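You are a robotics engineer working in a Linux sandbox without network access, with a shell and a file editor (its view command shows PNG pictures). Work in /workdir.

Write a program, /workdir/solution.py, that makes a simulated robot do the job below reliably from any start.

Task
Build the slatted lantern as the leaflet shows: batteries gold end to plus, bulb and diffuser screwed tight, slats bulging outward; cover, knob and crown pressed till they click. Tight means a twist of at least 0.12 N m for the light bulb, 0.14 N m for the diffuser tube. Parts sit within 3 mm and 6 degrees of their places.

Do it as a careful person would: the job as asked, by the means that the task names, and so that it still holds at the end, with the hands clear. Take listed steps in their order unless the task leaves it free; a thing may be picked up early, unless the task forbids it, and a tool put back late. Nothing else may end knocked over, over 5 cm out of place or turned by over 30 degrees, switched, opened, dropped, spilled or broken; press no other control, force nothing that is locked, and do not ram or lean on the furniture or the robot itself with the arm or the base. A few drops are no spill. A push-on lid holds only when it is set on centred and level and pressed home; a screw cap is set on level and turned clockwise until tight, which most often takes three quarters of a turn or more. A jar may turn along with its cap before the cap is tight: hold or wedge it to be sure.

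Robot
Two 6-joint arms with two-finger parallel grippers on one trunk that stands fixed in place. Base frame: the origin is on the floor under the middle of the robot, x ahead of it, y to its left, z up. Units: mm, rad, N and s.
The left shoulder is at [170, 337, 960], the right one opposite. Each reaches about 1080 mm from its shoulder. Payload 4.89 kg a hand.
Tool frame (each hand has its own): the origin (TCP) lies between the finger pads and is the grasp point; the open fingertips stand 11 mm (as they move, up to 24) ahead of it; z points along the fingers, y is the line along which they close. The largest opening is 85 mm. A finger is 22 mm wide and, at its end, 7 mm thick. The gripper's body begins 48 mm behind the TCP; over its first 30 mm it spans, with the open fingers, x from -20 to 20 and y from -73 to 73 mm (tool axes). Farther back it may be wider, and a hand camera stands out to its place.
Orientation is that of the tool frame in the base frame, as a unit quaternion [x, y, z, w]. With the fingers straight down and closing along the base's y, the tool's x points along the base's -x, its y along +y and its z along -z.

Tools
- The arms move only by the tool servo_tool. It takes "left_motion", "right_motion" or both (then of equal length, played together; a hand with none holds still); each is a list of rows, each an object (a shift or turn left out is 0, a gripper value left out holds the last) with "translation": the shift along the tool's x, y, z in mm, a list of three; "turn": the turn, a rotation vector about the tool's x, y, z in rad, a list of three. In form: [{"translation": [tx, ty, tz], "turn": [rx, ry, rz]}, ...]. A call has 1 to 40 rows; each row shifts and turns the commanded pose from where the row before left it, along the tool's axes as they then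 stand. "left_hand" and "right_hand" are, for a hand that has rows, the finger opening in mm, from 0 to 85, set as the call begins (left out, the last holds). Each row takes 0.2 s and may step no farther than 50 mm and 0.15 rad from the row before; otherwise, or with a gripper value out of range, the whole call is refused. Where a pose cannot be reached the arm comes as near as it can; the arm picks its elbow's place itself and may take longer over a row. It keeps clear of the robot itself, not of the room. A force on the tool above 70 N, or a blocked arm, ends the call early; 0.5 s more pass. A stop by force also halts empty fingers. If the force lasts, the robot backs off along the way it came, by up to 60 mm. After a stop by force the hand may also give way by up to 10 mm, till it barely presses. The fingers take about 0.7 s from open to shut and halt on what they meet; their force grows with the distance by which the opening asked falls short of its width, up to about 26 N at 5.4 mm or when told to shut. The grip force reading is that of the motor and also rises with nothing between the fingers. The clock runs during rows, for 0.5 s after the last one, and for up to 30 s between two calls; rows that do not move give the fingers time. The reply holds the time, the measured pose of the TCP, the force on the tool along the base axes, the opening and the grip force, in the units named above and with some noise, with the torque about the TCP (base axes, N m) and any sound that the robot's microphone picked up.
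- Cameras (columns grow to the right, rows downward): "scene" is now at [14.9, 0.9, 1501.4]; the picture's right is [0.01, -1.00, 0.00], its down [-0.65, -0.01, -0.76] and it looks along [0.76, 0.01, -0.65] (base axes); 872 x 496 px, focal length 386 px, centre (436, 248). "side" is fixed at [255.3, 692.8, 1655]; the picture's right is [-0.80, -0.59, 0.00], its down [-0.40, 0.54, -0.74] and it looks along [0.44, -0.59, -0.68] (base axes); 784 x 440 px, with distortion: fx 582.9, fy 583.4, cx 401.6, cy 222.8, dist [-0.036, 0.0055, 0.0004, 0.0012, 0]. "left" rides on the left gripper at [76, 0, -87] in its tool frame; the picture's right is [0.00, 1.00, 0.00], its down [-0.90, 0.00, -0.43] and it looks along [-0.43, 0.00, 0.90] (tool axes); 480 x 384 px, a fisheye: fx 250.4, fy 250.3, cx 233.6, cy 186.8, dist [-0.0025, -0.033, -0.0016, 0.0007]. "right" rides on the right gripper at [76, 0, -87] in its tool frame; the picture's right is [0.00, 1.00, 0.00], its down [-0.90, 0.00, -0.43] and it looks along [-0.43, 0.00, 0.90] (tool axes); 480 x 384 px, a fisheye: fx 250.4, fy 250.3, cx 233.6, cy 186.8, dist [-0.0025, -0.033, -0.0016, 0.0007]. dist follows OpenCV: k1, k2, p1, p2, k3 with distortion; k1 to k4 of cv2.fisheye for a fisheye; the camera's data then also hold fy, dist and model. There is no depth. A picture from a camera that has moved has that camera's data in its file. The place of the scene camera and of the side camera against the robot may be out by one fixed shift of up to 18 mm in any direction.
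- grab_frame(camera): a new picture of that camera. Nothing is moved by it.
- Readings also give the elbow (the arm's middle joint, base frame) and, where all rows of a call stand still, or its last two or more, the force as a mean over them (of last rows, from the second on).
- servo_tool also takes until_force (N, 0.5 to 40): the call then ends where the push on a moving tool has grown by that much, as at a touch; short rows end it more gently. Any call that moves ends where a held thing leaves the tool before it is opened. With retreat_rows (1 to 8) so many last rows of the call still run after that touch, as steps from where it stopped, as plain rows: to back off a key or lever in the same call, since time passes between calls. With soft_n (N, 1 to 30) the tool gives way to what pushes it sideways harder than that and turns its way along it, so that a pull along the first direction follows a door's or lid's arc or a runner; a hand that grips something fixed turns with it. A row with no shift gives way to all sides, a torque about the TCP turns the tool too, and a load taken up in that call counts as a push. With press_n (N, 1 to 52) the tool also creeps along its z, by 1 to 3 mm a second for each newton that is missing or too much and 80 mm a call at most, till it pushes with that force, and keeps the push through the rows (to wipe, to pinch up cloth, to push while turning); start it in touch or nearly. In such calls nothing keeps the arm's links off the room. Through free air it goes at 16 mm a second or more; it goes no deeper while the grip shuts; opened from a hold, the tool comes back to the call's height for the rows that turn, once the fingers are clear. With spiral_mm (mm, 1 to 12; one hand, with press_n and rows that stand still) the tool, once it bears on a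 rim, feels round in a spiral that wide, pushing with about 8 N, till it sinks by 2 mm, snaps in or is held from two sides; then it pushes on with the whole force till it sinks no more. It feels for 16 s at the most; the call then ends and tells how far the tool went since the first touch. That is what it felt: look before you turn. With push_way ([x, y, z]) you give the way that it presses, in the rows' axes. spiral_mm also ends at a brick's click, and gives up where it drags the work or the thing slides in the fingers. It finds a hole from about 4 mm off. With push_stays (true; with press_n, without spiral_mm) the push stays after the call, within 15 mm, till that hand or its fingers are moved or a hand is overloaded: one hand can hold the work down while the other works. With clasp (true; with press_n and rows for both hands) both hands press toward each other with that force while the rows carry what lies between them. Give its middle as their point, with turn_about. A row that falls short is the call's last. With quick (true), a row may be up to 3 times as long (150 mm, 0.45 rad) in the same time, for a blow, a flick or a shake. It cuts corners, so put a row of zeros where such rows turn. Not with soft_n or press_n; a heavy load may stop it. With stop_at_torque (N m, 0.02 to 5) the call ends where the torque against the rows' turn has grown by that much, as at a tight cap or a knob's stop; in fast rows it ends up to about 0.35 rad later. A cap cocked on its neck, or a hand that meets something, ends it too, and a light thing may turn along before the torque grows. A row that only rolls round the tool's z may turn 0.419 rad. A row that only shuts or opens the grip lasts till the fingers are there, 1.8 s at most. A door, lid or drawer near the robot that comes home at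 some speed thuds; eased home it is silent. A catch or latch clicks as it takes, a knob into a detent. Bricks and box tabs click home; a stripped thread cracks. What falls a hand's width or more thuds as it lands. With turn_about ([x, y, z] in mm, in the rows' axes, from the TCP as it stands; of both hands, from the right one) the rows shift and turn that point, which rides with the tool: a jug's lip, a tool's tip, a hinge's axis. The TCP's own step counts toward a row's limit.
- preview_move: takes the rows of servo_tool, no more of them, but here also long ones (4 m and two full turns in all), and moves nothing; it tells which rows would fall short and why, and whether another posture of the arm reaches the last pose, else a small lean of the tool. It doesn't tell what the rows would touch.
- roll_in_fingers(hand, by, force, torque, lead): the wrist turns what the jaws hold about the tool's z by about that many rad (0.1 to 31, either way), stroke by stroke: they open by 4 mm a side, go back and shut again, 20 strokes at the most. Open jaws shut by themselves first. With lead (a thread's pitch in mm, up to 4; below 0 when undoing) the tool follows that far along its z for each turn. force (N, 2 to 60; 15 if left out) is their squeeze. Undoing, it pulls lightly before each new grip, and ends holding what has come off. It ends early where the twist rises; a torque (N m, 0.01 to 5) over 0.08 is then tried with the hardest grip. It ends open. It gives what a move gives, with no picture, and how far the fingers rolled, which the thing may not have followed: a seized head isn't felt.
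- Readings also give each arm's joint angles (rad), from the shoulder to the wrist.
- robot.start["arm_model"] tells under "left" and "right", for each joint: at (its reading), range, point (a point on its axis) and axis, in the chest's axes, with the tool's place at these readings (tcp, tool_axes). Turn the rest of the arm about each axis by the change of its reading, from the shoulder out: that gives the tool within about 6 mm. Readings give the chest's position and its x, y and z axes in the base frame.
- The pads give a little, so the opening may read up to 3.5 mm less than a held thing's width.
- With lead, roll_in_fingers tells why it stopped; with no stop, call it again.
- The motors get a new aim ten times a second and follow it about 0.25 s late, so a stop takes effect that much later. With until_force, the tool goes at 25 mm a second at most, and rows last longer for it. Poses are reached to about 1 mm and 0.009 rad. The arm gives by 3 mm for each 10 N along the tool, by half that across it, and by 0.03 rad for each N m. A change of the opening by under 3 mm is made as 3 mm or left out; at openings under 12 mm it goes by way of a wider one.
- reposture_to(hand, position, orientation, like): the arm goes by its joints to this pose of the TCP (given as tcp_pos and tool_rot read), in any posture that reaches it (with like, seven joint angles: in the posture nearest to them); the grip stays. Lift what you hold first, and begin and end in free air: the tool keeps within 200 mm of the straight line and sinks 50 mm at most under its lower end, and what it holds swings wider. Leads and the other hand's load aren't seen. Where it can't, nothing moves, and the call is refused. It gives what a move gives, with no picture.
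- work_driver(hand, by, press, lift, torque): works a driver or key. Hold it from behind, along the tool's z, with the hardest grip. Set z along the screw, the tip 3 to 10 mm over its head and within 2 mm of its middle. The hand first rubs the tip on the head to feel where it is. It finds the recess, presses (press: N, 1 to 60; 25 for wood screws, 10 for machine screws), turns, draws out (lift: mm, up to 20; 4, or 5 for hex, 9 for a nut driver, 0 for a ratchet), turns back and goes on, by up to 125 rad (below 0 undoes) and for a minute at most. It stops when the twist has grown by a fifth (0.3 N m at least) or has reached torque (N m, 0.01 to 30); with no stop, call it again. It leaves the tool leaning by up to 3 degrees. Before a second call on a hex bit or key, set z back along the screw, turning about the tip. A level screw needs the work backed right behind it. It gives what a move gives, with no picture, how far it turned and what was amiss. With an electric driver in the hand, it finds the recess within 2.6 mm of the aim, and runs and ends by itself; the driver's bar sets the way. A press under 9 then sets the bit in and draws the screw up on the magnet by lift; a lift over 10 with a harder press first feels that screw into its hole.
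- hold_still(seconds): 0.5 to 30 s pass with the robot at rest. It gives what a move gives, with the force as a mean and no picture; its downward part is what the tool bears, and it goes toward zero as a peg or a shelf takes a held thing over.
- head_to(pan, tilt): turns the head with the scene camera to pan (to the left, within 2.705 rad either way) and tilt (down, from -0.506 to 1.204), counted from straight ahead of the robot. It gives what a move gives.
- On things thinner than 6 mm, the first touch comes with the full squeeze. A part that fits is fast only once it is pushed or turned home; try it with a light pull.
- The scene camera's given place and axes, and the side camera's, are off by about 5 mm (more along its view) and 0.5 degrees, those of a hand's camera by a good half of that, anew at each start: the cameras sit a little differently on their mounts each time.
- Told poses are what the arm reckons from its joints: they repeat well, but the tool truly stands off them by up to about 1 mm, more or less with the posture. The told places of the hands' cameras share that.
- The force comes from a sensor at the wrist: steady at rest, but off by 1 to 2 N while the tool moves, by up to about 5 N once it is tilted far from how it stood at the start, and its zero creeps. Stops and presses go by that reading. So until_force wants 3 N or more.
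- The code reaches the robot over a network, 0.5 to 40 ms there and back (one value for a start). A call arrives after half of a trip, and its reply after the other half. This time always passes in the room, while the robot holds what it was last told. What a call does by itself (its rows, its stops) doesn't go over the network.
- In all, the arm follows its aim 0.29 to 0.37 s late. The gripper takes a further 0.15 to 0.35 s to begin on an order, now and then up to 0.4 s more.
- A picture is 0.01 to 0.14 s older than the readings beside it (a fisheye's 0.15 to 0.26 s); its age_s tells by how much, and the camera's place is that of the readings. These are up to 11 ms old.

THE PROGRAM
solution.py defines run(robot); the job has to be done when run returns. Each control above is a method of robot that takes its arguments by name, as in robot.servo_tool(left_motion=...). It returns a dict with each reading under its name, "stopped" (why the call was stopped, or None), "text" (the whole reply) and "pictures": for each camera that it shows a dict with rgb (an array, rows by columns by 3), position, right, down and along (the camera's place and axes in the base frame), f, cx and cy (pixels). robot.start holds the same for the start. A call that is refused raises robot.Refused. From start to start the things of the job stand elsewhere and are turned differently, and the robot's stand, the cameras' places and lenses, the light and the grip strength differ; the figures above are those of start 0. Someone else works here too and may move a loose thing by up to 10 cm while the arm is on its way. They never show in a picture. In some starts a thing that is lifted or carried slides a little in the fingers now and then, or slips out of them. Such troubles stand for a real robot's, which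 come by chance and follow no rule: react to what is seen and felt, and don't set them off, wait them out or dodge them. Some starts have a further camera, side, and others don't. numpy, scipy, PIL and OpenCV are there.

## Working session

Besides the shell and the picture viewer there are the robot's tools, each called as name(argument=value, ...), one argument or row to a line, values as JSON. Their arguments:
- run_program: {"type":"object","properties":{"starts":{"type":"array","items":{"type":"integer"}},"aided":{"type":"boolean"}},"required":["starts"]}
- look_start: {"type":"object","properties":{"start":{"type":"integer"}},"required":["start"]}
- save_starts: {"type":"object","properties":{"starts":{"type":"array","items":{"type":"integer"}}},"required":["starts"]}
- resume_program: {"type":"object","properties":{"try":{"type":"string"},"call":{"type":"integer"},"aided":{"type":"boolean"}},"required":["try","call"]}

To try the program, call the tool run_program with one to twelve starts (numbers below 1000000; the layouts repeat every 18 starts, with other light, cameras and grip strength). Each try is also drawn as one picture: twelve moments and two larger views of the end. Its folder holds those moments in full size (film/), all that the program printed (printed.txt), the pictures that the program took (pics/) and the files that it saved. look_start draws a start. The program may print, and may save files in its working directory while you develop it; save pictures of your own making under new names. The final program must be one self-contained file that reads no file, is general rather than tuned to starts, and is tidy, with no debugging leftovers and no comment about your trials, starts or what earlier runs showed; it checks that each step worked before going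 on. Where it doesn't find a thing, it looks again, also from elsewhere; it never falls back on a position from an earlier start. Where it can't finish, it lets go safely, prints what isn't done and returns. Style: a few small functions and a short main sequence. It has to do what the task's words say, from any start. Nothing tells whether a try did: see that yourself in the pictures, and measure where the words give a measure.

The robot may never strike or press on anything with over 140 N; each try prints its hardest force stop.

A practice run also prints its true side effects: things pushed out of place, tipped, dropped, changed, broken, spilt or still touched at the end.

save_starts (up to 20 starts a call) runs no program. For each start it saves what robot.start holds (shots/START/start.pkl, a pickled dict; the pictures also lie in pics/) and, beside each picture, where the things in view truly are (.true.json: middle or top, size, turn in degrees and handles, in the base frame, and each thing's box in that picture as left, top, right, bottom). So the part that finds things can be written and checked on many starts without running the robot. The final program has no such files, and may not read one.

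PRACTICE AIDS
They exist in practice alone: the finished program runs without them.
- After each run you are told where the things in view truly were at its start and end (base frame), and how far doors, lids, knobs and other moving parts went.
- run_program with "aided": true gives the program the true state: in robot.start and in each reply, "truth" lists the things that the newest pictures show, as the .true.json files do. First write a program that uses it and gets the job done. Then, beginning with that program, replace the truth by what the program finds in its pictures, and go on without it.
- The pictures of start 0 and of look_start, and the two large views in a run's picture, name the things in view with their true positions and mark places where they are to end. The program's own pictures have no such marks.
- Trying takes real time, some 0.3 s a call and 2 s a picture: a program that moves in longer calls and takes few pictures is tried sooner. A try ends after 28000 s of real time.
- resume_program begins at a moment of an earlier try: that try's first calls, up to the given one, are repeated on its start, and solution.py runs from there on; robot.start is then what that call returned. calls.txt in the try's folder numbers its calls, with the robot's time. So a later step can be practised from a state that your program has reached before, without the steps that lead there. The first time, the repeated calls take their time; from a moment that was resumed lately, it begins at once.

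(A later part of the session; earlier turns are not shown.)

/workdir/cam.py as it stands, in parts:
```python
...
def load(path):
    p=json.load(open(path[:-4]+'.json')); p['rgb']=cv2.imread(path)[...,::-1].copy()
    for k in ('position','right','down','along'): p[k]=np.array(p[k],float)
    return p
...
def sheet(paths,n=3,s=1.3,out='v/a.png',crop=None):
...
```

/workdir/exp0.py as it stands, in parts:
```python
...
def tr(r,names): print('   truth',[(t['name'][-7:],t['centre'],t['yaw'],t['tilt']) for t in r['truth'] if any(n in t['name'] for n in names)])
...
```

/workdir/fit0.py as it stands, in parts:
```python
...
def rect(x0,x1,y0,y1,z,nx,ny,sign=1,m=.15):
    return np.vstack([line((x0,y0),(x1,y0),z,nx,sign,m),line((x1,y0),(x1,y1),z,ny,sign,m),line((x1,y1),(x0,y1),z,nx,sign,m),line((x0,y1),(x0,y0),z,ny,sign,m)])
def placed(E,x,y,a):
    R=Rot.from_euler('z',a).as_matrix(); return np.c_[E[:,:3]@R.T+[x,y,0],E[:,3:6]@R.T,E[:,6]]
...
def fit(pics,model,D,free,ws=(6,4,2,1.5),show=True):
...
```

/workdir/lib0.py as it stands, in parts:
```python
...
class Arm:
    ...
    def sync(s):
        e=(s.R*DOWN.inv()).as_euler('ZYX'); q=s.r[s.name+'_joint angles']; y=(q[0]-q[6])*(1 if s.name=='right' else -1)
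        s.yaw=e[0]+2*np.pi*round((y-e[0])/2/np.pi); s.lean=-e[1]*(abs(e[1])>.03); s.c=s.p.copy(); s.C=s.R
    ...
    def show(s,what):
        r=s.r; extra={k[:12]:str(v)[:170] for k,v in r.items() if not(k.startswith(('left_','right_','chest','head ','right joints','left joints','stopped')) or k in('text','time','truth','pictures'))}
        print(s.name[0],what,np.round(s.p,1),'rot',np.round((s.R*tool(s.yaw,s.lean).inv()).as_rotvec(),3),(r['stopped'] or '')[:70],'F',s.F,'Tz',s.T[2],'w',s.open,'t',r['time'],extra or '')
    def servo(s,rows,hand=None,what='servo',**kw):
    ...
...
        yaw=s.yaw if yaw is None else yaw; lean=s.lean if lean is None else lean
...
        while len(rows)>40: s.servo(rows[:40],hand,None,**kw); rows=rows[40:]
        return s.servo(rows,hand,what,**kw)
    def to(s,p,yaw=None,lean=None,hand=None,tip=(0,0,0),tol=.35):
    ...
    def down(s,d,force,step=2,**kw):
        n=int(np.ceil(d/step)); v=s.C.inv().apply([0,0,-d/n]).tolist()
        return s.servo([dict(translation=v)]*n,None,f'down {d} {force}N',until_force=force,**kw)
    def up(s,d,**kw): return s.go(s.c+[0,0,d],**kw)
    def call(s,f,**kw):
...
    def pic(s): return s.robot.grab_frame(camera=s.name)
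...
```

```bash
cd /workdir && ls && cat lib0.py exp0.py && cat solution.py | tail -40
```

```text
D1.pkl
D2.pkl
D2L.pkl
D3.pkl
D3L.pkl
cam.py
exp0.py
fit0.py
lib0.py
pics
runs
shots
solution.py
start0
t1.py
truthdump.py
v
import numpy as np, cv2, pickle, time
from scipy.spatial.transform import Rotation as Rot
QUIET=False
DOWN=Rot.from_quat([0,1,0,0])
def tool(yaw=0,lean=0):
    return Rot.from_euler('ZY',[yaw,-lean])*DOWN
class Arm:
    def __init__(s,robot,name):
        s.robot=robot; s.name=name; s.take(robot.start)
        s.sync()
    def sync(s):
        e=(s.R*DOWN.inv()).as_euler('ZYX'); q=s.r[s.name+'_joint angles']; y=(q[0]-q[6])*(1 if s.name=='right' else -1)
        s.yaw=e[0]+2*np.pi*round((y-e[0])/2/np.pi); s.lean=-e[1]*(abs(e[1])>.03); s.c=s.p.copy(); s.C=s.R
    def take(s,r):
        s.r=r; s.p=np.array(r[s.name+'_tcp_pos']); s.R=Rot.from_quat(r[s.name+'_tool_rot'])
        s.F=np.array(r[s.name+'_wrist_force']); s.T=np.array(r[s.name+'_ft_torque']); s.open=r[s.name+'_opening']; return r
    def rows(s,p,yaw,lean,step=45,turn=0.14):
        d=np.asarray(p,float)-s.c
        n=int(max(np.ceil(np.linalg.norm(d)/step),np.ceil(np.hypot(yaw-s.yaw,lean-s.lean)/turn),1))
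        out=[]; R=s.C
        for i in range(1,n+1):
            N=tool(s.yaw+(yaw-s.yaw)*i/n,s.lean+(lean-s.lean)*i/n)
            out.append(dict(translation=R.inv().apply(d/n).tolist(),turn=(R.inv()*N).as_rotvec().tolist())); R=N
        return out
    def show(s,what):
        r=s.r; extra={k[:12]:str(v)[:170] for k,v in r.items() if not(k.startswith(('left_','right_','chest','head ','right joints','left joints','stopped')) or k in('text','time','truth','pictures'))}
        print(s.name[0],what,np.round(s.p,1),'rot',np.round((s.R*tool(s.yaw,s.lean).inv()).as_rotvec(),3),(r['stopped'] or '')[:70],'F',s.F,'Tz',s.T[2],'w',s.open,'t',r['time'],extra or '')
    def servo(s,rows,hand=None,what='servo',**kw):
        kw[s.name+'_motion']=rows
        if hand is not None: kw[s.name+'_hand']=hand
        r=s.take(s.robot.servo_tool(**kw))
        for row in rows:
            s.c=s.c+s.C.apply(row.get('translation',[0,0,0])); s.C=s.C*Rot.from_rotvec(row.get('turn',[0,0,0]))
        if r['stopped'] or 'out of reach' in r['text'] or any(k in kw for k in('press_n','soft_n','until_force','stop_at_torque')): s.c=s.p.copy(); s.C=s.R
        if 'stop_at_torque' in kw: s.sync()
        if what: s.show(what)
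        return r
    def go(s,p,yaw=None,lean=None,hand=None,step=45,wait=0,what=None,**kw):
        yaw=s.yaw if yaw is None else yaw; lean=s.lean if lean is None else lean
        rows=s.rows(p,yaw,lean,step)+[{}]*wait; s.yaw=yaw; s.lean=lean
        while len(rows)>40: s.servo(rows[:40],hand,None,**kw); rows=rows[40:]
        return s.servo(rows,hand,what,**kw)
    def to(s,p,yaw=None,lean=None,hand=None,tip=(0,0,0),tol=.35):
        s.go(p,yaw,lean,hand,wait=2)
        for k in range(3):
            T=tool(s.yaw,s.lean); e=s.p+s.R.apply(tip)-p-T.apply(tip); a=(s.C.inv()*s.R).magnitude()
            if np.linalg.norm(e[:2])<tol and abs(e[2])<.7 and a<.007: break
            if a>.007: s.C=s.R; s.c=s.p.copy()
            else: s.c=s.c+e
            s.go(p,wait=2)
        return e
    def down(s,d,force,step=2,**kw):
        n=int(np.ceil(d/step)); v=s.C.inv().apply([0,0,-d/n]).tolist()
        return s.servo([dict(translation=v)]*n,None,f'down {d} {force}N',until_force=force,**kw)
    def up(s,d,**kw): return s.go(s.c+[0,0,d],**kw)
    def call(s,f,**kw):
        r=s.take(getattr(s.robot,f)(hand=s.name,**kw)); s.sync(); s.show(f+str(kw)); return r
    def grip(s,w): return s.servo([{}],w,None)
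    def pic(s): return s.robot.grab_frame(camera=s.name)
    def look(s,target,yaw,lean,dist):
        s.go(look_from(target,tool(yaw,lean),dist),yaw,lean,wait=4); return s.pic()
CAM=np.array([76,0,-87.]); ALONG=np.array([-.43,0,.903])
def look_from(target,R,dist): return np.asarray(target,float)-R.apply(ALONG)*dist-R.apply(CAM)
A=-0.0634+0.008
def B(u,v,z): return np.array([758.9+u*np.cos(A)-v*np.sin(A),-42.85+u*np.sin(A)+v*np.cos(A),z])
def tr(r,names): print('   truth',[(t['name'][-7:],t['centre'],t['yaw'],t['tilt']) for t in r['truth'] if any(n in t['name'] for n in names)])
def pick(R,p,yaw,w,top=850):
    p=np.array(p,float)
    R.go([p[0],p[1],top],yaw,0,hand=w); R.to(p+[0,0,15]); R.to(p); R.grip(0); R.show('picked'); R.up(20,step=8); R.go([p[0],p[1],top])
def scan(R,c,rim,offs,depth=2.0,tip=(0,0,0)):
    c=np.array(c,float); c[2]=rim+2.5; R.to(c,tip=tip); F0=R.F.copy(); out=[]
    for o in offs:
        q=c+[o[0],o[1],0]; R.go(q,wait=1); e=R.p+R.R.apply(tip)-tool(R.yaw,R.lean).apply(tip)-c
        R.go(q-[0,0,2.5+depth],step=1.5,wait=2); f=R.F-F0
        out.append(f"({e[0]:.1f},{e[1]:.1f}) dz{R.p[2]-rim:.1f} F{f[0]:.0f},{f[1]:.0f},{f[2]:.1f}")
        R.go(q,step=2)
    print('  scan',' | '.join(out))
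def cross(R,c,rim,r=2,n=7,**k):
    t=np.linspace(-r,r,n); scan(R,c,rim,[(x,0) for x in t],**k); scan(R,c,rim,[(0,x) for x in t],**k)
def spiral(R,f,mm=3): R.servo([{}]*2,None,f'spiral {f}',press_n=f,spiral_mm=mm)
        r=s.take(getattr(s.robot,f)(hand=s.name,**kw)); s.sync(); s.show(f+str(kw)); return r
    def grip(s,w): return s.servo([{}],w,None)
    def pic(s): return s.robot.grab_frame(camera=s.name)
    def look(s,target,yaw,lean,dist):
        s.go(look_from(target,tool(yaw,lean),dist),yaw,lean,wait=4); return s.pic()
CAM=np.array([76,0,-87.]); ALONG=np.array([-.43,0,.903])
def look_from(target,R,dist): return np.asarray(target,float)-R.apply(ALONG)*dist-R.apply(CAM)
A=-0.0634+0.008
def B(u,v,z): return np.array([758.9+u*np.cos(A)-v*np.sin(A),-42.85+u*np.sin(A)+v*np.cos(A),z])
def tr(r,names): print('   truth',[(t['name'][-7:],t['centre'],t['yaw'],t['tilt']) for t in r['truth'] if any(n in t['name'] for n in names)])
def pick(R,p,yaw,w,top=850):
    p=np.array(p,float)
    R.go([p[0],p[1],top],yaw,0,hand=w); R.to(p+[0,0,15]); R.to(p); R.grip(0); R.show('picked'); R.up(20,step=8); R.go([p[0],p[1],top])
def scan(R,c,rim,offs,depth=2.0,tip=(0,0,0)):
    c=np.array(c,float); c[2]=rim+2.5; R.to(c,tip=tip); F0=R.F.copy(); out=[]
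    for o in offs:
        q=c+[o[0],o[1],0]; R.go(q,wait=1); e=R.p+R.R.apply(tip)-tool(R.yaw,R.lean).apply(tip)-c
        R.go(q-[0,0,2.5+depth],step=1.5,wait=2); f=R.F-F0
        out.append(f"({e[0]:.1f},{e[1]:.1f}) dz{R.p[2]-rim:.1f} F{f[0]:.0f},{f[1]:.0f},{f[2]:.1f}")
        R.go(q,step=2)
    print('  scan',' | '.join(out))
def cross(R,c,rim,r=2,n=7,**k):
    t=np.linspace(-r,r,n); scan(R,c,rim,[(x,0) for x in t],**k); scan(R,c,rim,[(0,x) for x in t],**k)
def spiral(R,f,mm=3): R.servo([{}]*2,None,f'spiral {f}',press_n=f,spiral_mm=mm)
def run(robot):
    R=Arm(robot,'right')
    R.call('roll_in_fingers',by=14,force=20,torque=.16,lead=2.8); R.pic()
    R.grip(0); R.show('regrip')
    for k in range(2):
        R.servo([dict(turn=[0,0,.03])]*10+[{}]*2,None,'turn',stop_at_torque=.25)
    R.grip(50); R.up(70)
    print(R.r['right_joint angles'])
    R.go([646.9,-88,920],0,hand=0); R.to([646.9,-88,808]); R.down(14,25,1); R.up(30,wait=3); tr(R.pic(),['knob','base'])
    print('TUBE')
    R.go([700,-200,950])
    pick(R,[835.7,-234.6,858],0,85,1000)
    c=np.array([758.9,-44,1000]); R.go(c,2.6); c[2]=912; R.to(c); R.pic()
    R.down(20,3,1); z=R.p[2]; R.pic()
    cross(R,c,z,n=5)
    c[2]=z+2; R.to(c); R.down(20,3,1); R.pic()
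```

```bash
cd /workdir && cat cam.py fit0.py && ls runs runs/009_start1 && tail -5 runs/009_start1/calls.txt
```

```text
import numpy as np, cv2, json, pickle
def project(p,P):
    P=np.asarray(P,float); d=P-np.asarray(p['position'],float)
    x=d@np.asarray(p['right']); y=d@np.asarray(p['down']); z=d@np.asarray(p['along'])
    f=p['f']; fy=p.get('fy',f); m=p.get('model')
    if m=='fisheye':
        r=np.hypot(x,y)+1e-9; t=np.arctan2(r,z); k=p['dist']; t2=t*t
        td=t*(1+t2*(k[0]+t2*(k[1]+t2*(k[2]+t2*k[3])))); u=x/r*td; v=y/r*td
    else:
        u=x/z; v=y/z
        if m=='radial':
            k1,k2,p1,p2,k3=p['dist']; r2=u*u+v*v; s=1+r2*(k1+r2*(k2+r2*k3))
            u,v=u*s+2*p1*u*v+p2*(r2+2*u*u), v*s+p1*(r2+2*v*v)+2*p2*u*v
    return np.stack([p['cx']+f*u,p['cy']+fy*v],-1)
def ortho(p,x0,x1,y0,y1,z,res=1.0,interp=cv2.INTER_CUBIC):
    xs=np.arange(x1,x0,-res); ys=np.arange(y1,y0,-res)
    X,Y=np.meshgrid(xs,ys,indexing='ij')
    uv=project(p,np.stack([X,Y,np.full_like(X,z)],-1)).astype(np.float32)
    return cv2.remap(p['rgb'],uv[...,0],uv[...,1],interp)
def load(path):
    p=json.load(open(path[:-4]+'.json')); p['rgb']=cv2.imread(path)[...,::-1].copy()
    for k in ('position','right','down','along'): p[k]=np.array(p[k],float)
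    return p
def save(path,rgb): cv2.imwrite(path,rgb[...,::-1] if rgb.ndim==3 else rgb)
def grid(ims,n):
    h=max(i.shape[0] for i in ims); w=max(i.shape[1] for i in ims); m=(len(ims)+n-1)//n
    G=np.zeros((h*m,w*n,3),np.uint8)
    for k,i in enumerate(ims):
        if i.ndim==2: i=np.dstack([i]*3)
        G[k//n*h:k//n*h+i.shape[0],k%n*w:k%n*w+i.shape[1]]=i
    return G
def ray(p,uv):
    uv=np.asarray(uv,float); u=(uv[...,0]-p['cx'])/p['f']; v=(uv[...,1]-p['cy'])/p.get('fy',p['f']); m=p.get('model')
    if m=='fisheye':
        td=np.hypot(u,v)+1e-12; t=td.copy(); k=p['dist']
        for _ in range(20):
            t2=t*t; t=td/(1+t2*(k[0]+t2*(k[1]+t2*(k[2]+t2*k[3]))))
        x,y,z=u/td*np.sin(t),v/td*np.sin(t),np.cos(t)
    else:
        x,y,z=u,v,np.ones_like(u)
    d=x[...,None]*p['right']+y[...,None]*p['down']+z[...,None]*p['along']
    return d/np.linalg.norm(d,axis=-1,keepdims=True)
def tri(obs):
    A=np.zeros((3,3));b=np.zeros(3)
    for p,uv in obs:
        d=ray(p,np.array([uv]))[0]; M=np.eye(3)-np.outer(d,d); A+=M; b+=M@p['position']
    return np.linalg.solve(A,b)
def onz(p,uv,z):
    d=ray(p,np.atleast_2d(uv)); return p['position']+d*((z-p['position'][2])/d[:,2:3])
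def plane(p,o,ex,ey,w,h,res):
    U,V=np.meshgrid(np.arange(0,w,res),np.arange(0,h,res))
    P=np.asarray(o)+U[...,None]*np.asarray(ex)+V[...,None]*np.asarray(ey)
    uv=project(p,P).astype(np.float32)
    return cv2.remap(p['rgb'],uv[...,0],uv[...,1],cv2.INTER_CUBIC)
def sheet(paths,n=3,s=1.3,out='v/a.png',crop=None):
    ims=[]
    for f in paths:
        im=cv2.imread(f)[...,::-1]
        if crop: im=im[crop[1]:crop[3],crop[0]:crop[2]]
        im=cv2.resize(im,None,fx=s,fy=s,interpolation=cv2.INTER_CUBIC)
        cv2.putText(im,f.split('/')[-1][:-4],(5,18),0,0.6,(255,255,0),1); ims.append(im)
    save(out,grid(ims,n))
from cam import *
from scipy.spatial.transform import Rotation as Rot
from scipy.optimize import least_squares
from scipy.ndimage import map_coordinates
def corrected(p,m):
    q=dict(p); R=np.stack([p['right'],p['down'],p['along']],1); R=Rot.from_matrix(R).as_matrix()
    q['position']=p['position']+R@m[:3]; R=R@Rot.from_rotvec(m[3:6]).as_matrix()
    q['right'],q['down'],q['along']=R.T; return q
def circle(c,r,z,n=40,sign=1):
    a=np.linspace(0,2*np.pi,n,endpoint=False); N=np.stack([np.cos(a),np.sin(a),0*a],1)
    return np.c_[np.array([c[0],c[1],z])+r*N,N,np.full(n,sign)]
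def line(a,b,z,n,sign=1,m=0.15):
    a=np.array(a,float);b=np.array(b,float); t=np.linspace(m,1-m,n)[:,None] if n>1 else np.array([[.5]]); d=(b-a)/np.linalg.norm(b-a)
    return np.c_[a+t*(b-a),np.full(n,z),np.tile([d[1],-d[0],0],(n,1)),np.full(n,sign)]
def rect(x0,x1,y0,y1,z,nx,ny,sign=1,m=.15):
    return np.vstack([line((x0,y0),(x1,y0),z,nx,sign,m),line((x1,y0),(x1,y1),z,ny,sign,m),line((x1,y1),(x0,y1),z,nx,sign,m),line((x0,y1),(x0,y0),z,ny,sign,m)])
def placed(E,x,y,a):
    R=Rot.from_euler('z',a).as_matrix(); return np.c_[E[:,:3]@R.T+[x,y,0],E[:,3:6]@R.T,E[:,6]]
def measure(p,E,w):
    g=p.setdefault('g',p['rgb'].astype(np.float32)@np.array([.3,.59,.11],np.float32))
    T=np.cross([0,0,1],E[:,3:6]); u=project(p,E[:,:3]); t=project(p,E[:,:3]+T*.5)-u; t/=np.linalg.norm(t,axis=1,keepdims=True)
    n=np.c_[t[:,1],-t[:,0]]; n*=np.sign(((project(p,E[:,:3]+E[:,3:6]*.5)-u)*n).sum(1))[:,None]
    s=np.arange(-w-1,w+1.01,.25); prof=0
    for k in (-.7,0,.7):
        q=u[:,None]+s[None,:,None]*n[:,None]+k*t[:,None]; prof=prof+map_coordinates(g,[q[...,1],q[...,0]],order=1,mode='nearest')/3
    d=(prof[:,4:]-prof[:,:-4]); d=np.where(E[:,6:7]==0,abs(d),d*E[:,6:7]); ss=s[2:-2]
    i=d[:,2:-2].argmax(1)+2; r=np.arange(len(E)); a,b,c=d[r,i-2],d[r,i],d[r,i+2]
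    off=ss[i]+np.clip(0.25*(a-c)/(a-2*b+c-1e-6),-.5,.5)
    ok=(b>6)&(i>2)&(i<d.shape[1]-3)&(u[:,0]>5)&(u[:,0]<475)&(u[:,1]>5)&(u[:,1]<379)
    return u+off[:,None]*n,n,ok
def fit(pics,model,D,free,ws=(6,4,2,1.5),show=True):
    D=dict(D)
    def mk(x): d=dict(D); d.update(zip(free,x)); return d,np.array([d['m%d'%i] for i in range(6)])
    x=np.array([D[k] for k in free],float)
    for w in ws:
        d,m=mk(x); E=model(d); obs=[measure(corrected(p,m),E,w) for p in pics]
        def res(x):
            d,m=mk(x); E=model(d)
            return np.concatenate([((project(corrected(p,m),E[:,:3])-u)*n).sum(1)[ok] for p,(u,n,ok) in zip(pics,obs)])
        s=least_squares(res,x,loss='cauchy',f_scale=w/6,x_scale=[.005 if k in('m3','m4','m5','a') else 1 for k in free]); x=s.x
    r=res(x)
    if show: print('n',len(r),'mad',np.median(abs(r)).round(3),{k:round(float(v),4 if k in('m3','m4','m5','a') else 2) for k,v in zip(free,x)})
    return mk(x)
def draw(p,E,s=3,crop=(90,40,390,340)):
    im=cv2.resize(p['rgb'],None,fx=s,fy=s,interpolation=cv2.INTER_CUBIC)
    for u in project(p,E[:,:3]): cv2.circle(im,tuple(np.round((u+.5)*s-.5).astype(int)),1,(0,255,0),-1)
    return im[crop[1]*s:crop[3]*s,crop[0]*s:crop[2]*s]
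def base(d):
    E=[placed(rect(d['r0'],d['r1'],-d['w']/2,d['w']/2,d['zd'],6,1,1,.2),0,0,k*np.pi/5) for k in range(10)]
    E+=[circle((0,0),d['rh'],d['zn'],16,1)]
    for sx in (-1,1):
        E+=[rect(d['hx']+sx*d['hp']-1,d['hx']+sx*d['hp']+1,d['my']-3.5,d['my']+3.5,d['zm'],1,3,-1,.25)]
    return placed(np.vstack(E),d['x'],d['y'],d['a'])
if __name__=='__main__':
    pics=[load(f'runs/003_start1/pics/{n:03d}_right.png') for n in (5,7,9,12,14,16,19,21,23,26,28)]
    D=dict(x=760,y=-44,a=-.07,r0=48,r1=68,w=6.4,zd=774,rh=7,zn=806,hx=-110,hp=9,my=39,zm=760,**{'m%d'%i:0 for i in range(6)})
    M=['m%d'%i for i in range(6)]
    D,m=fit(pics,base,D,['x','y','a','zd'],(8,6))
    D,m=fit(pics,base,D,['x','y','a','zd','r0','r1','w']+M,(6,4))
    D,m=fit(pics,base,D,list(D),(4,3,2,1.5,1.5))
    pickle.dump(D,open('D1.pkl','wb'))
    ims=[]
    R=Rot.from_euler('z',D['a']).as_matrix()
    p=corrected(pics[8],m); ims.append(plane(p,np.array([D['x'],D['y'],D['zd']])+R@[100,100,0],R@[0,-1,0],R@[-1,0,0],200,200,.25))
    p=corrected(pics[9],m); ims.append(plane(p,np.array([D['x'],D['y'],760])+R@[-60,100,0],R@[0,-1,0],R@[-1,0,0],200,100,.25))
    save('v/a.png',grid(ims,2))
runs:
002_start0
003_start1
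004_start1
005_start1
006_start1
007_start1
008_start1
009_start1

runs/009_start1:
calls.txt
film
film.png
pics
printed.txt
solution.py
366 593.5 s servo_tool
367 594.7 s servo_tool
368 596.0 s servo_tool
369 598.0 s servo_tool
370 598.0 s grab_frame
```

View /workdir/start0/pics/000_scene.png

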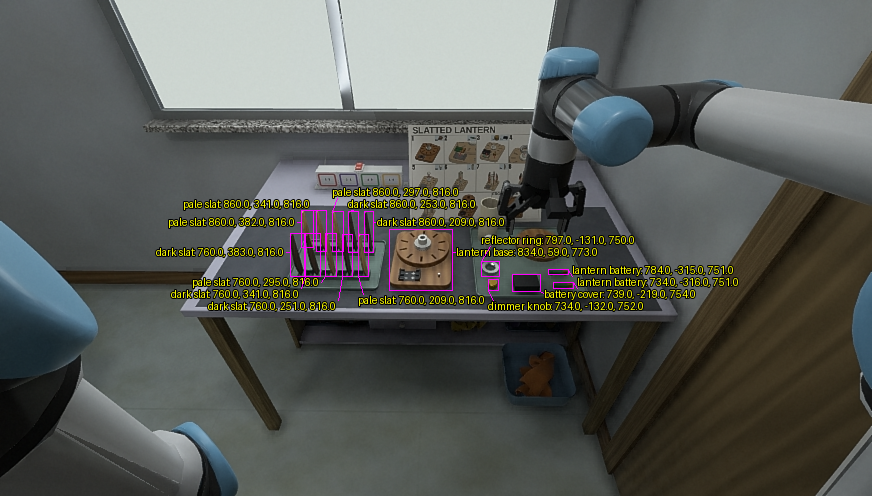

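```bash
cd /workdir && ls runs/009_start1/pics | tail -12; tail -20 runs/009_start1/printed.txt; python3 -c "
from cam import *
import glob
fs=sorted(glob.glob('runs/009_start1/pics/*_right.png'))[-3:]
sheet(fs,3,1.2,'v/a.png')
"; python3 - <<'E'
import json
t=json.load(open('/workdir/shots/1/pics/000_scene.true.json'))
for x in (t if isinstance(t,list) else t.get('things',t)): print(x)
E
```

```text
348_right.json
348_right.png
351_right.json
351_right.png
362_right.json
362_right.png
377_right.json
377_right.png
379_right.json
379_right.png
422_right.json
422_right.png
r roll_in_fingers{'by': 14, 'force': 20, 'torque': 0.16, 'lead': 2.8} [758.2 -45.2 847.1] rot [-0.002 -0.001  0.   ] the twist at the wrist rose to the torque asked for F [0.2 0.6 0. ] Tz 0.0 w 50.8 t 500.8 {'fingers roll': '13.212', 'strokes': '7'}
r regrip [758.2 -45.2 847.3] rot [-0.003 -0.003  0.   ]  F [0.  0.4 0.1] Tz 0.0 w 34.4 t 502.9 
r turn [758.2 -45.2 847.2] rot [-0.002 -0.     0.   ] stopped in row 8 (right hand): the torque grew by the amount asked; th F [0.8 0.7 0.3] Tz -0.21 w 34.9 t 505.7 
r turn [758.2 -45.1 847.2] rot [-0.002 -0.     0.   ] stopped in row 3 (right hand): the torque grew by the amount asked; th F [ 0.4  0.4 -0.4] Tz -0.22 w 34.9 t 506.7 
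[0.323, 0.789, 0.0, 1.04, 1.831, 1.573, -0.099]
r down 14 25N [646.9 -87.7 801.9] rot [ 0.002 -0.002  0.004]  F [-5.2 -1.9 18.6] Tz -0.02 w 0.0 t 517.4 {'heard': 'snap'}
   truth [('rn base', [730.0, -44.0, 773.0], -93.0, 0), ('er knob', [647.0, -90.0, 769.0], -93.0, 0)]
TUBE
r picked [ 835.7 -234.1  858.2] rot [ 0.004  0.002 -0.004]  F [ 0.   0.3 -0.4] Tz 0.0 w 56.1 t 532.3 
r down 20 3N [758.6 -44.7 899.7] rot [-0.001  0.004  0.003] stopped in row 15 (right hand): the force on the tool changed by as mu F [ 0.  -0.5 -1.1] Tz 0.0 w 56.1 t 544.3 
  scan (-2.2,-0.1) dz-3.1 F3,1,-1.6 | (-0.9,0.8) dz-1.7 F0,0,0.5 | (0.0,0.5) dz-1.4 F-1,0,0.3 | (0.8,0.6) dz-2.2 F-0,0,-0.1 | (1.5,0.8) dz-2.4 F-1,-0,0.2
  scan (0.0,-1.9) dz-1.9 F0,2,-0.7 | (0.1,-1.4) dz-2.1 F-1,1,-0.6 | (0.4,0.2) dz-1.6 F-1,0,-0.4 | (0.4,1.0) dz-2.3 F-1,-1,-0.5 | (0.2,2.2) dz2.7 F-2,0,7.7
r down 20 3N [758.5 -43.6 896.5] rot [-0.    -0.    -0.003] stopped in row 7 (right hand): the force on the tool changed by as muc F [ 0.4  0.  -1.5] Tz 0.0 w 56.1 t 598.0 
{'name': 'lantern base', 'centre': [730.0, -42.0, 773.0], 'size': [165.0, 225.0, 66.0], 'yaw': -94.0, 'tilt': 0, 'foot_top_z': [740.0, 806.0], 'box': [409, 228, 467, 287]}
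{'name': 'pale slat', 'centre': [779.0, 277.0, 816.0], 'size': [32.0, 5.0, 143.0], 'yaw': 180.0, 'tilt': 1, 'foot_top_z': [744.0, 887.0], 'box': [325, 211, 335, 249]}
{'name': 'dark slat', 'centre': [779.0, 147.0, 816.0], 'size': [32.0, 5.0, 143.0], 'yaw': -180.0, 'tilt': 1, 'foot_top_z': [744.0, 887.0], 'box': [370, 210, 378, 247]}
{'name': 'pale slat', 'centre': [779.0, 235.0, 816.0], 'size': [32.0, 5.0, 143.0], 'yaw': -180.0, 'tilt': 1, 'foot_top_z': [744.0, 887.0], 'box': [339, 211, 350, 248]}
{'name': 'dark slat', 'centre': [779.0, 103.0, 816.0], 'size': [32.0, 5.0, 143.0], 'yaw': -180.0, 'tilt': 1, 'foot_top_z': [744.0, 887.0], 'box': [385, 209, 392, 247]}
{'name': 'pale slat', 'centre': [779.0, 191.0, 816.0], 'size': [32.0, 5.0, 143.0], 'yaw': -180.0, 'tilt': 1, 'foot_top_z': [744.0, 887.0], 'box': [354, 210, 364, 248]}
{'name': 'dark slat', 'centre': [679.0, 277.0, 816.0], 'size': [32.0, 5.0, 143.0], 'yaw': 180.0, 'tilt': 1, 'foot_top_z': [744.0, 887.0], 'box': [318, 234, 330, 273]}
{'name': 'pale slat', 'centre': [679.0, 189.0, 816.0], 'size': [32.0, 5.0, 143.0], 'yaw': 180.0, 'tilt': 1, 'foot_top_z': [744.0, 887.0], 'box': [352, 233, 361, 272]}
{'name': 'dark slat', 'centre': [679.0, 235.0, 816.0], 'size': [32.0, 5.0, 143.0], 'yaw': -180.0, 'tilt': 1, 'foot_top_z': [744.0, 887.0], 'box': [333, 234, 345, 272]}
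{'name': 'pale slat', 'centre': [679.0, 103.0, 816.0], 'size': [32.0, 5.0, 143.0], 'yaw': -180.0, 'tilt': 1, 'foot_top_z': [744.0, 887.0], 'box': [383, 232, 391, 270]}
{'name': 'dark slat', 'centre': [679.0, 145.0, 816.0], 'size': [32.0, 5.0, 143.0], 'yaw': 180.0, 'tilt': 1, 'foot_top_z': [744.0, 887.0], 'box': [368, 233, 376, 271]}
{'name': 'reflector ring', 'centre': [693.0, -230.0, 750.0], 'size': [47.0, 47.0, 12.0], 'yaw': -90.0, 'tilt': 0, 'foot_top_z': [744.0, 756.0], 'box': [493, 256, 510, 270]}
{'name': 'lantern battery', 'centre': [679.0, -414.0, 751.0], 'size': [48.0, 14.0, 14.0], 'yaw': -90.0, 'tilt': 9, 'foot_top_z': [743.0, 759.0], 'box': [555, 261, 573, 267]}
{'name': 'lantern battery', 'centre': [629.0, -414.0, 751.0], 'size': [48.0, 14.0, 14.0], 'yaw': -90.0, 'tilt': 9, 'foot_top_z': [743.0, 759.0], 'box': [560, 274, 579, 279]}
{'name': 'battery cover', 'centre': [674.0, -304.0, 754.0], 'size': [65.0, 46.0, 20.0], 'yaw': 38.0, 'tilt': 0, 'foot_top_z': [744.0, 764.0], 'box': [514, 254, 542, 278]}
{'name': 'dimmer knob', 'centre': [630.0, -230.0, 752.0], 'size': [25.0, 25.0, 17.0], 'yaw': -90.0, 'tilt': 0, 'foot_top_z': [744.0, 761.0], 'box': [501, 274, 511, 284]}
```

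View /workdir/v/a.png

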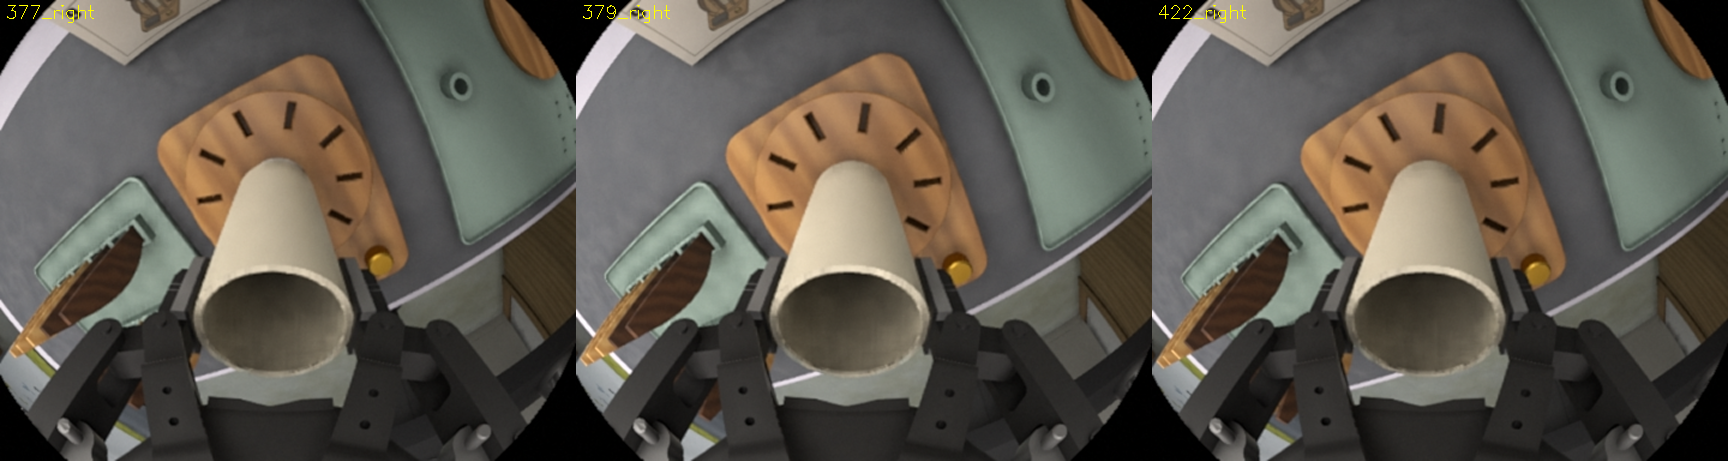

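```bash
cd /workdir && python3 - <<'E'
import pickle
print(pickle.load(open('D3L.pkl','rb')))
E
cat > exp1.py <<'E'
from scipy.optimize import least_squares
from scipy.ndimage import map_coordinates
E
sed -n '2,16p' cam.py >> exp1.py
python3 - <<'E'
s=open('/workdir/fit0.py').read()
a=s.index('def corrected'); b=s.index('def draw')
open('/workdir/exp1.py','a').write(s[a:b]+'''
def slots(d):
    return placed(np.vstack([placed(rect(46.43,67.24,-2.85,2.85,d['zd'],6,1,1,.2),0,0,k*np.pi/5) for k in range(10)]),d['x'],d['y'],d['a'])
def P(r,n):
    p=dict(r['pictures'][n])
    for k in ('position','right','down','along'): p[k]=np.array(p[k],float)
    return p
''')
E
cat > run.py <<'E'
def run(robot):
    R=Arm(robot,'right'); L=Arm(robot,'left')
    for k in range(5):
        R.servo([dict(turn=[0,0,.2])]*5,None,'turn',press_n=6); R.sync()
    R.pic()
    R.call('roll_in_fingers',by=14,force=20,torque=.2,lead=3); tr(R.pic(),['tube','base'])
    R.grip(0); R.show('regrip')
    R.servo([dict(turn=[0,0,.03])]*10+[{}]*2,None,'turn',stop_at_torque=.25)
    R.grip(85); R.up(90); R.go([560,-400,1050],0); tr(R.pic(),['tube','base'])
    L.go([650,100,1080],0,0); tr(L.pic(),['slat','base'])
    pics=[]
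    for yaw,x,y,z in ((-1.5,760,-44,1000),(-1.5,760,0,960),(-3,790,-44,960),(0,730,-44,960),(1.5,760,-74,960),(1.5,760,-44,1040)):
        L.go([x,y,z],yaw,0,wait=4); pics.append(P(L.pic(),'left'))
    D=dict(x=759,y=-44,a=-.055,zd=777.4,m0=1.64,m1=.73,m2=-4,m3=0,m4=0,m5=-.0013)
    D,m=fit(pics,slots,D,['x','y','a','zd'],(5,4))
    D,m=fit(pics,slots,D,list(D),(3,2,1.5,1.5))
    L.go([690,103,1000],0,0,hand=24,wait=4); L.pic()
    L.to([690,103,925]); L.pic()
    L.to([690,103,873]); L.pic(); L.grip(0); L.show('picked'); L.pic()
    L.up(25,step=8,wait=3); L.pic(); L.go([690,103,1070],wait=3); L.pic()
    k=2; an=D['a']+k*np.pi/5; c=np.array([D['x']+51.8*np.cos(an),D['y']+51.8*np.sin(an),1070])
    L.go(c,an-np.pi); c[2]=940; L.to(c); L.pic(); c[2]=912; L.to(c); L.pic()
    L.down(14,3,1); L.pic()
    print(c)
E
cat lib0.py exp0.py exp1.py run.py > solution.py; python3 -c "import solution"
```

```text
{'x': np.float64(757.9193390368252), 'y': np.float64(-43.20033782073966), 'a': np.float64(-0.06209725268109955), 'r0': np.float64(46.42878387017706), 'r1': np.float64(67.24383481174948), 'w': np.float64(5.680231628039285), 'zd': np.float64(777.3966451049139), 'rh': np.float64(7.031828871169956), 'zn': np.float64(807.4401116212066), 'hx': np.float64(-108.85413477286421), 'hp': np.float64(8.849939978002563), 'my': np.float64(36.98977104669421), 'zm': np.float64(763.1449040687172), 'm0': np.float64(1.636032266858013), 'm1': np.float64(0.725568036753865), 'm2': np.float64(-8.479982039725328), 'm3': np.float64(0.00012511522751650886), 'm4': np.float64(-0.00022817448685436684), 'm5': np.float64(-0.0012796313204869987)}
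```

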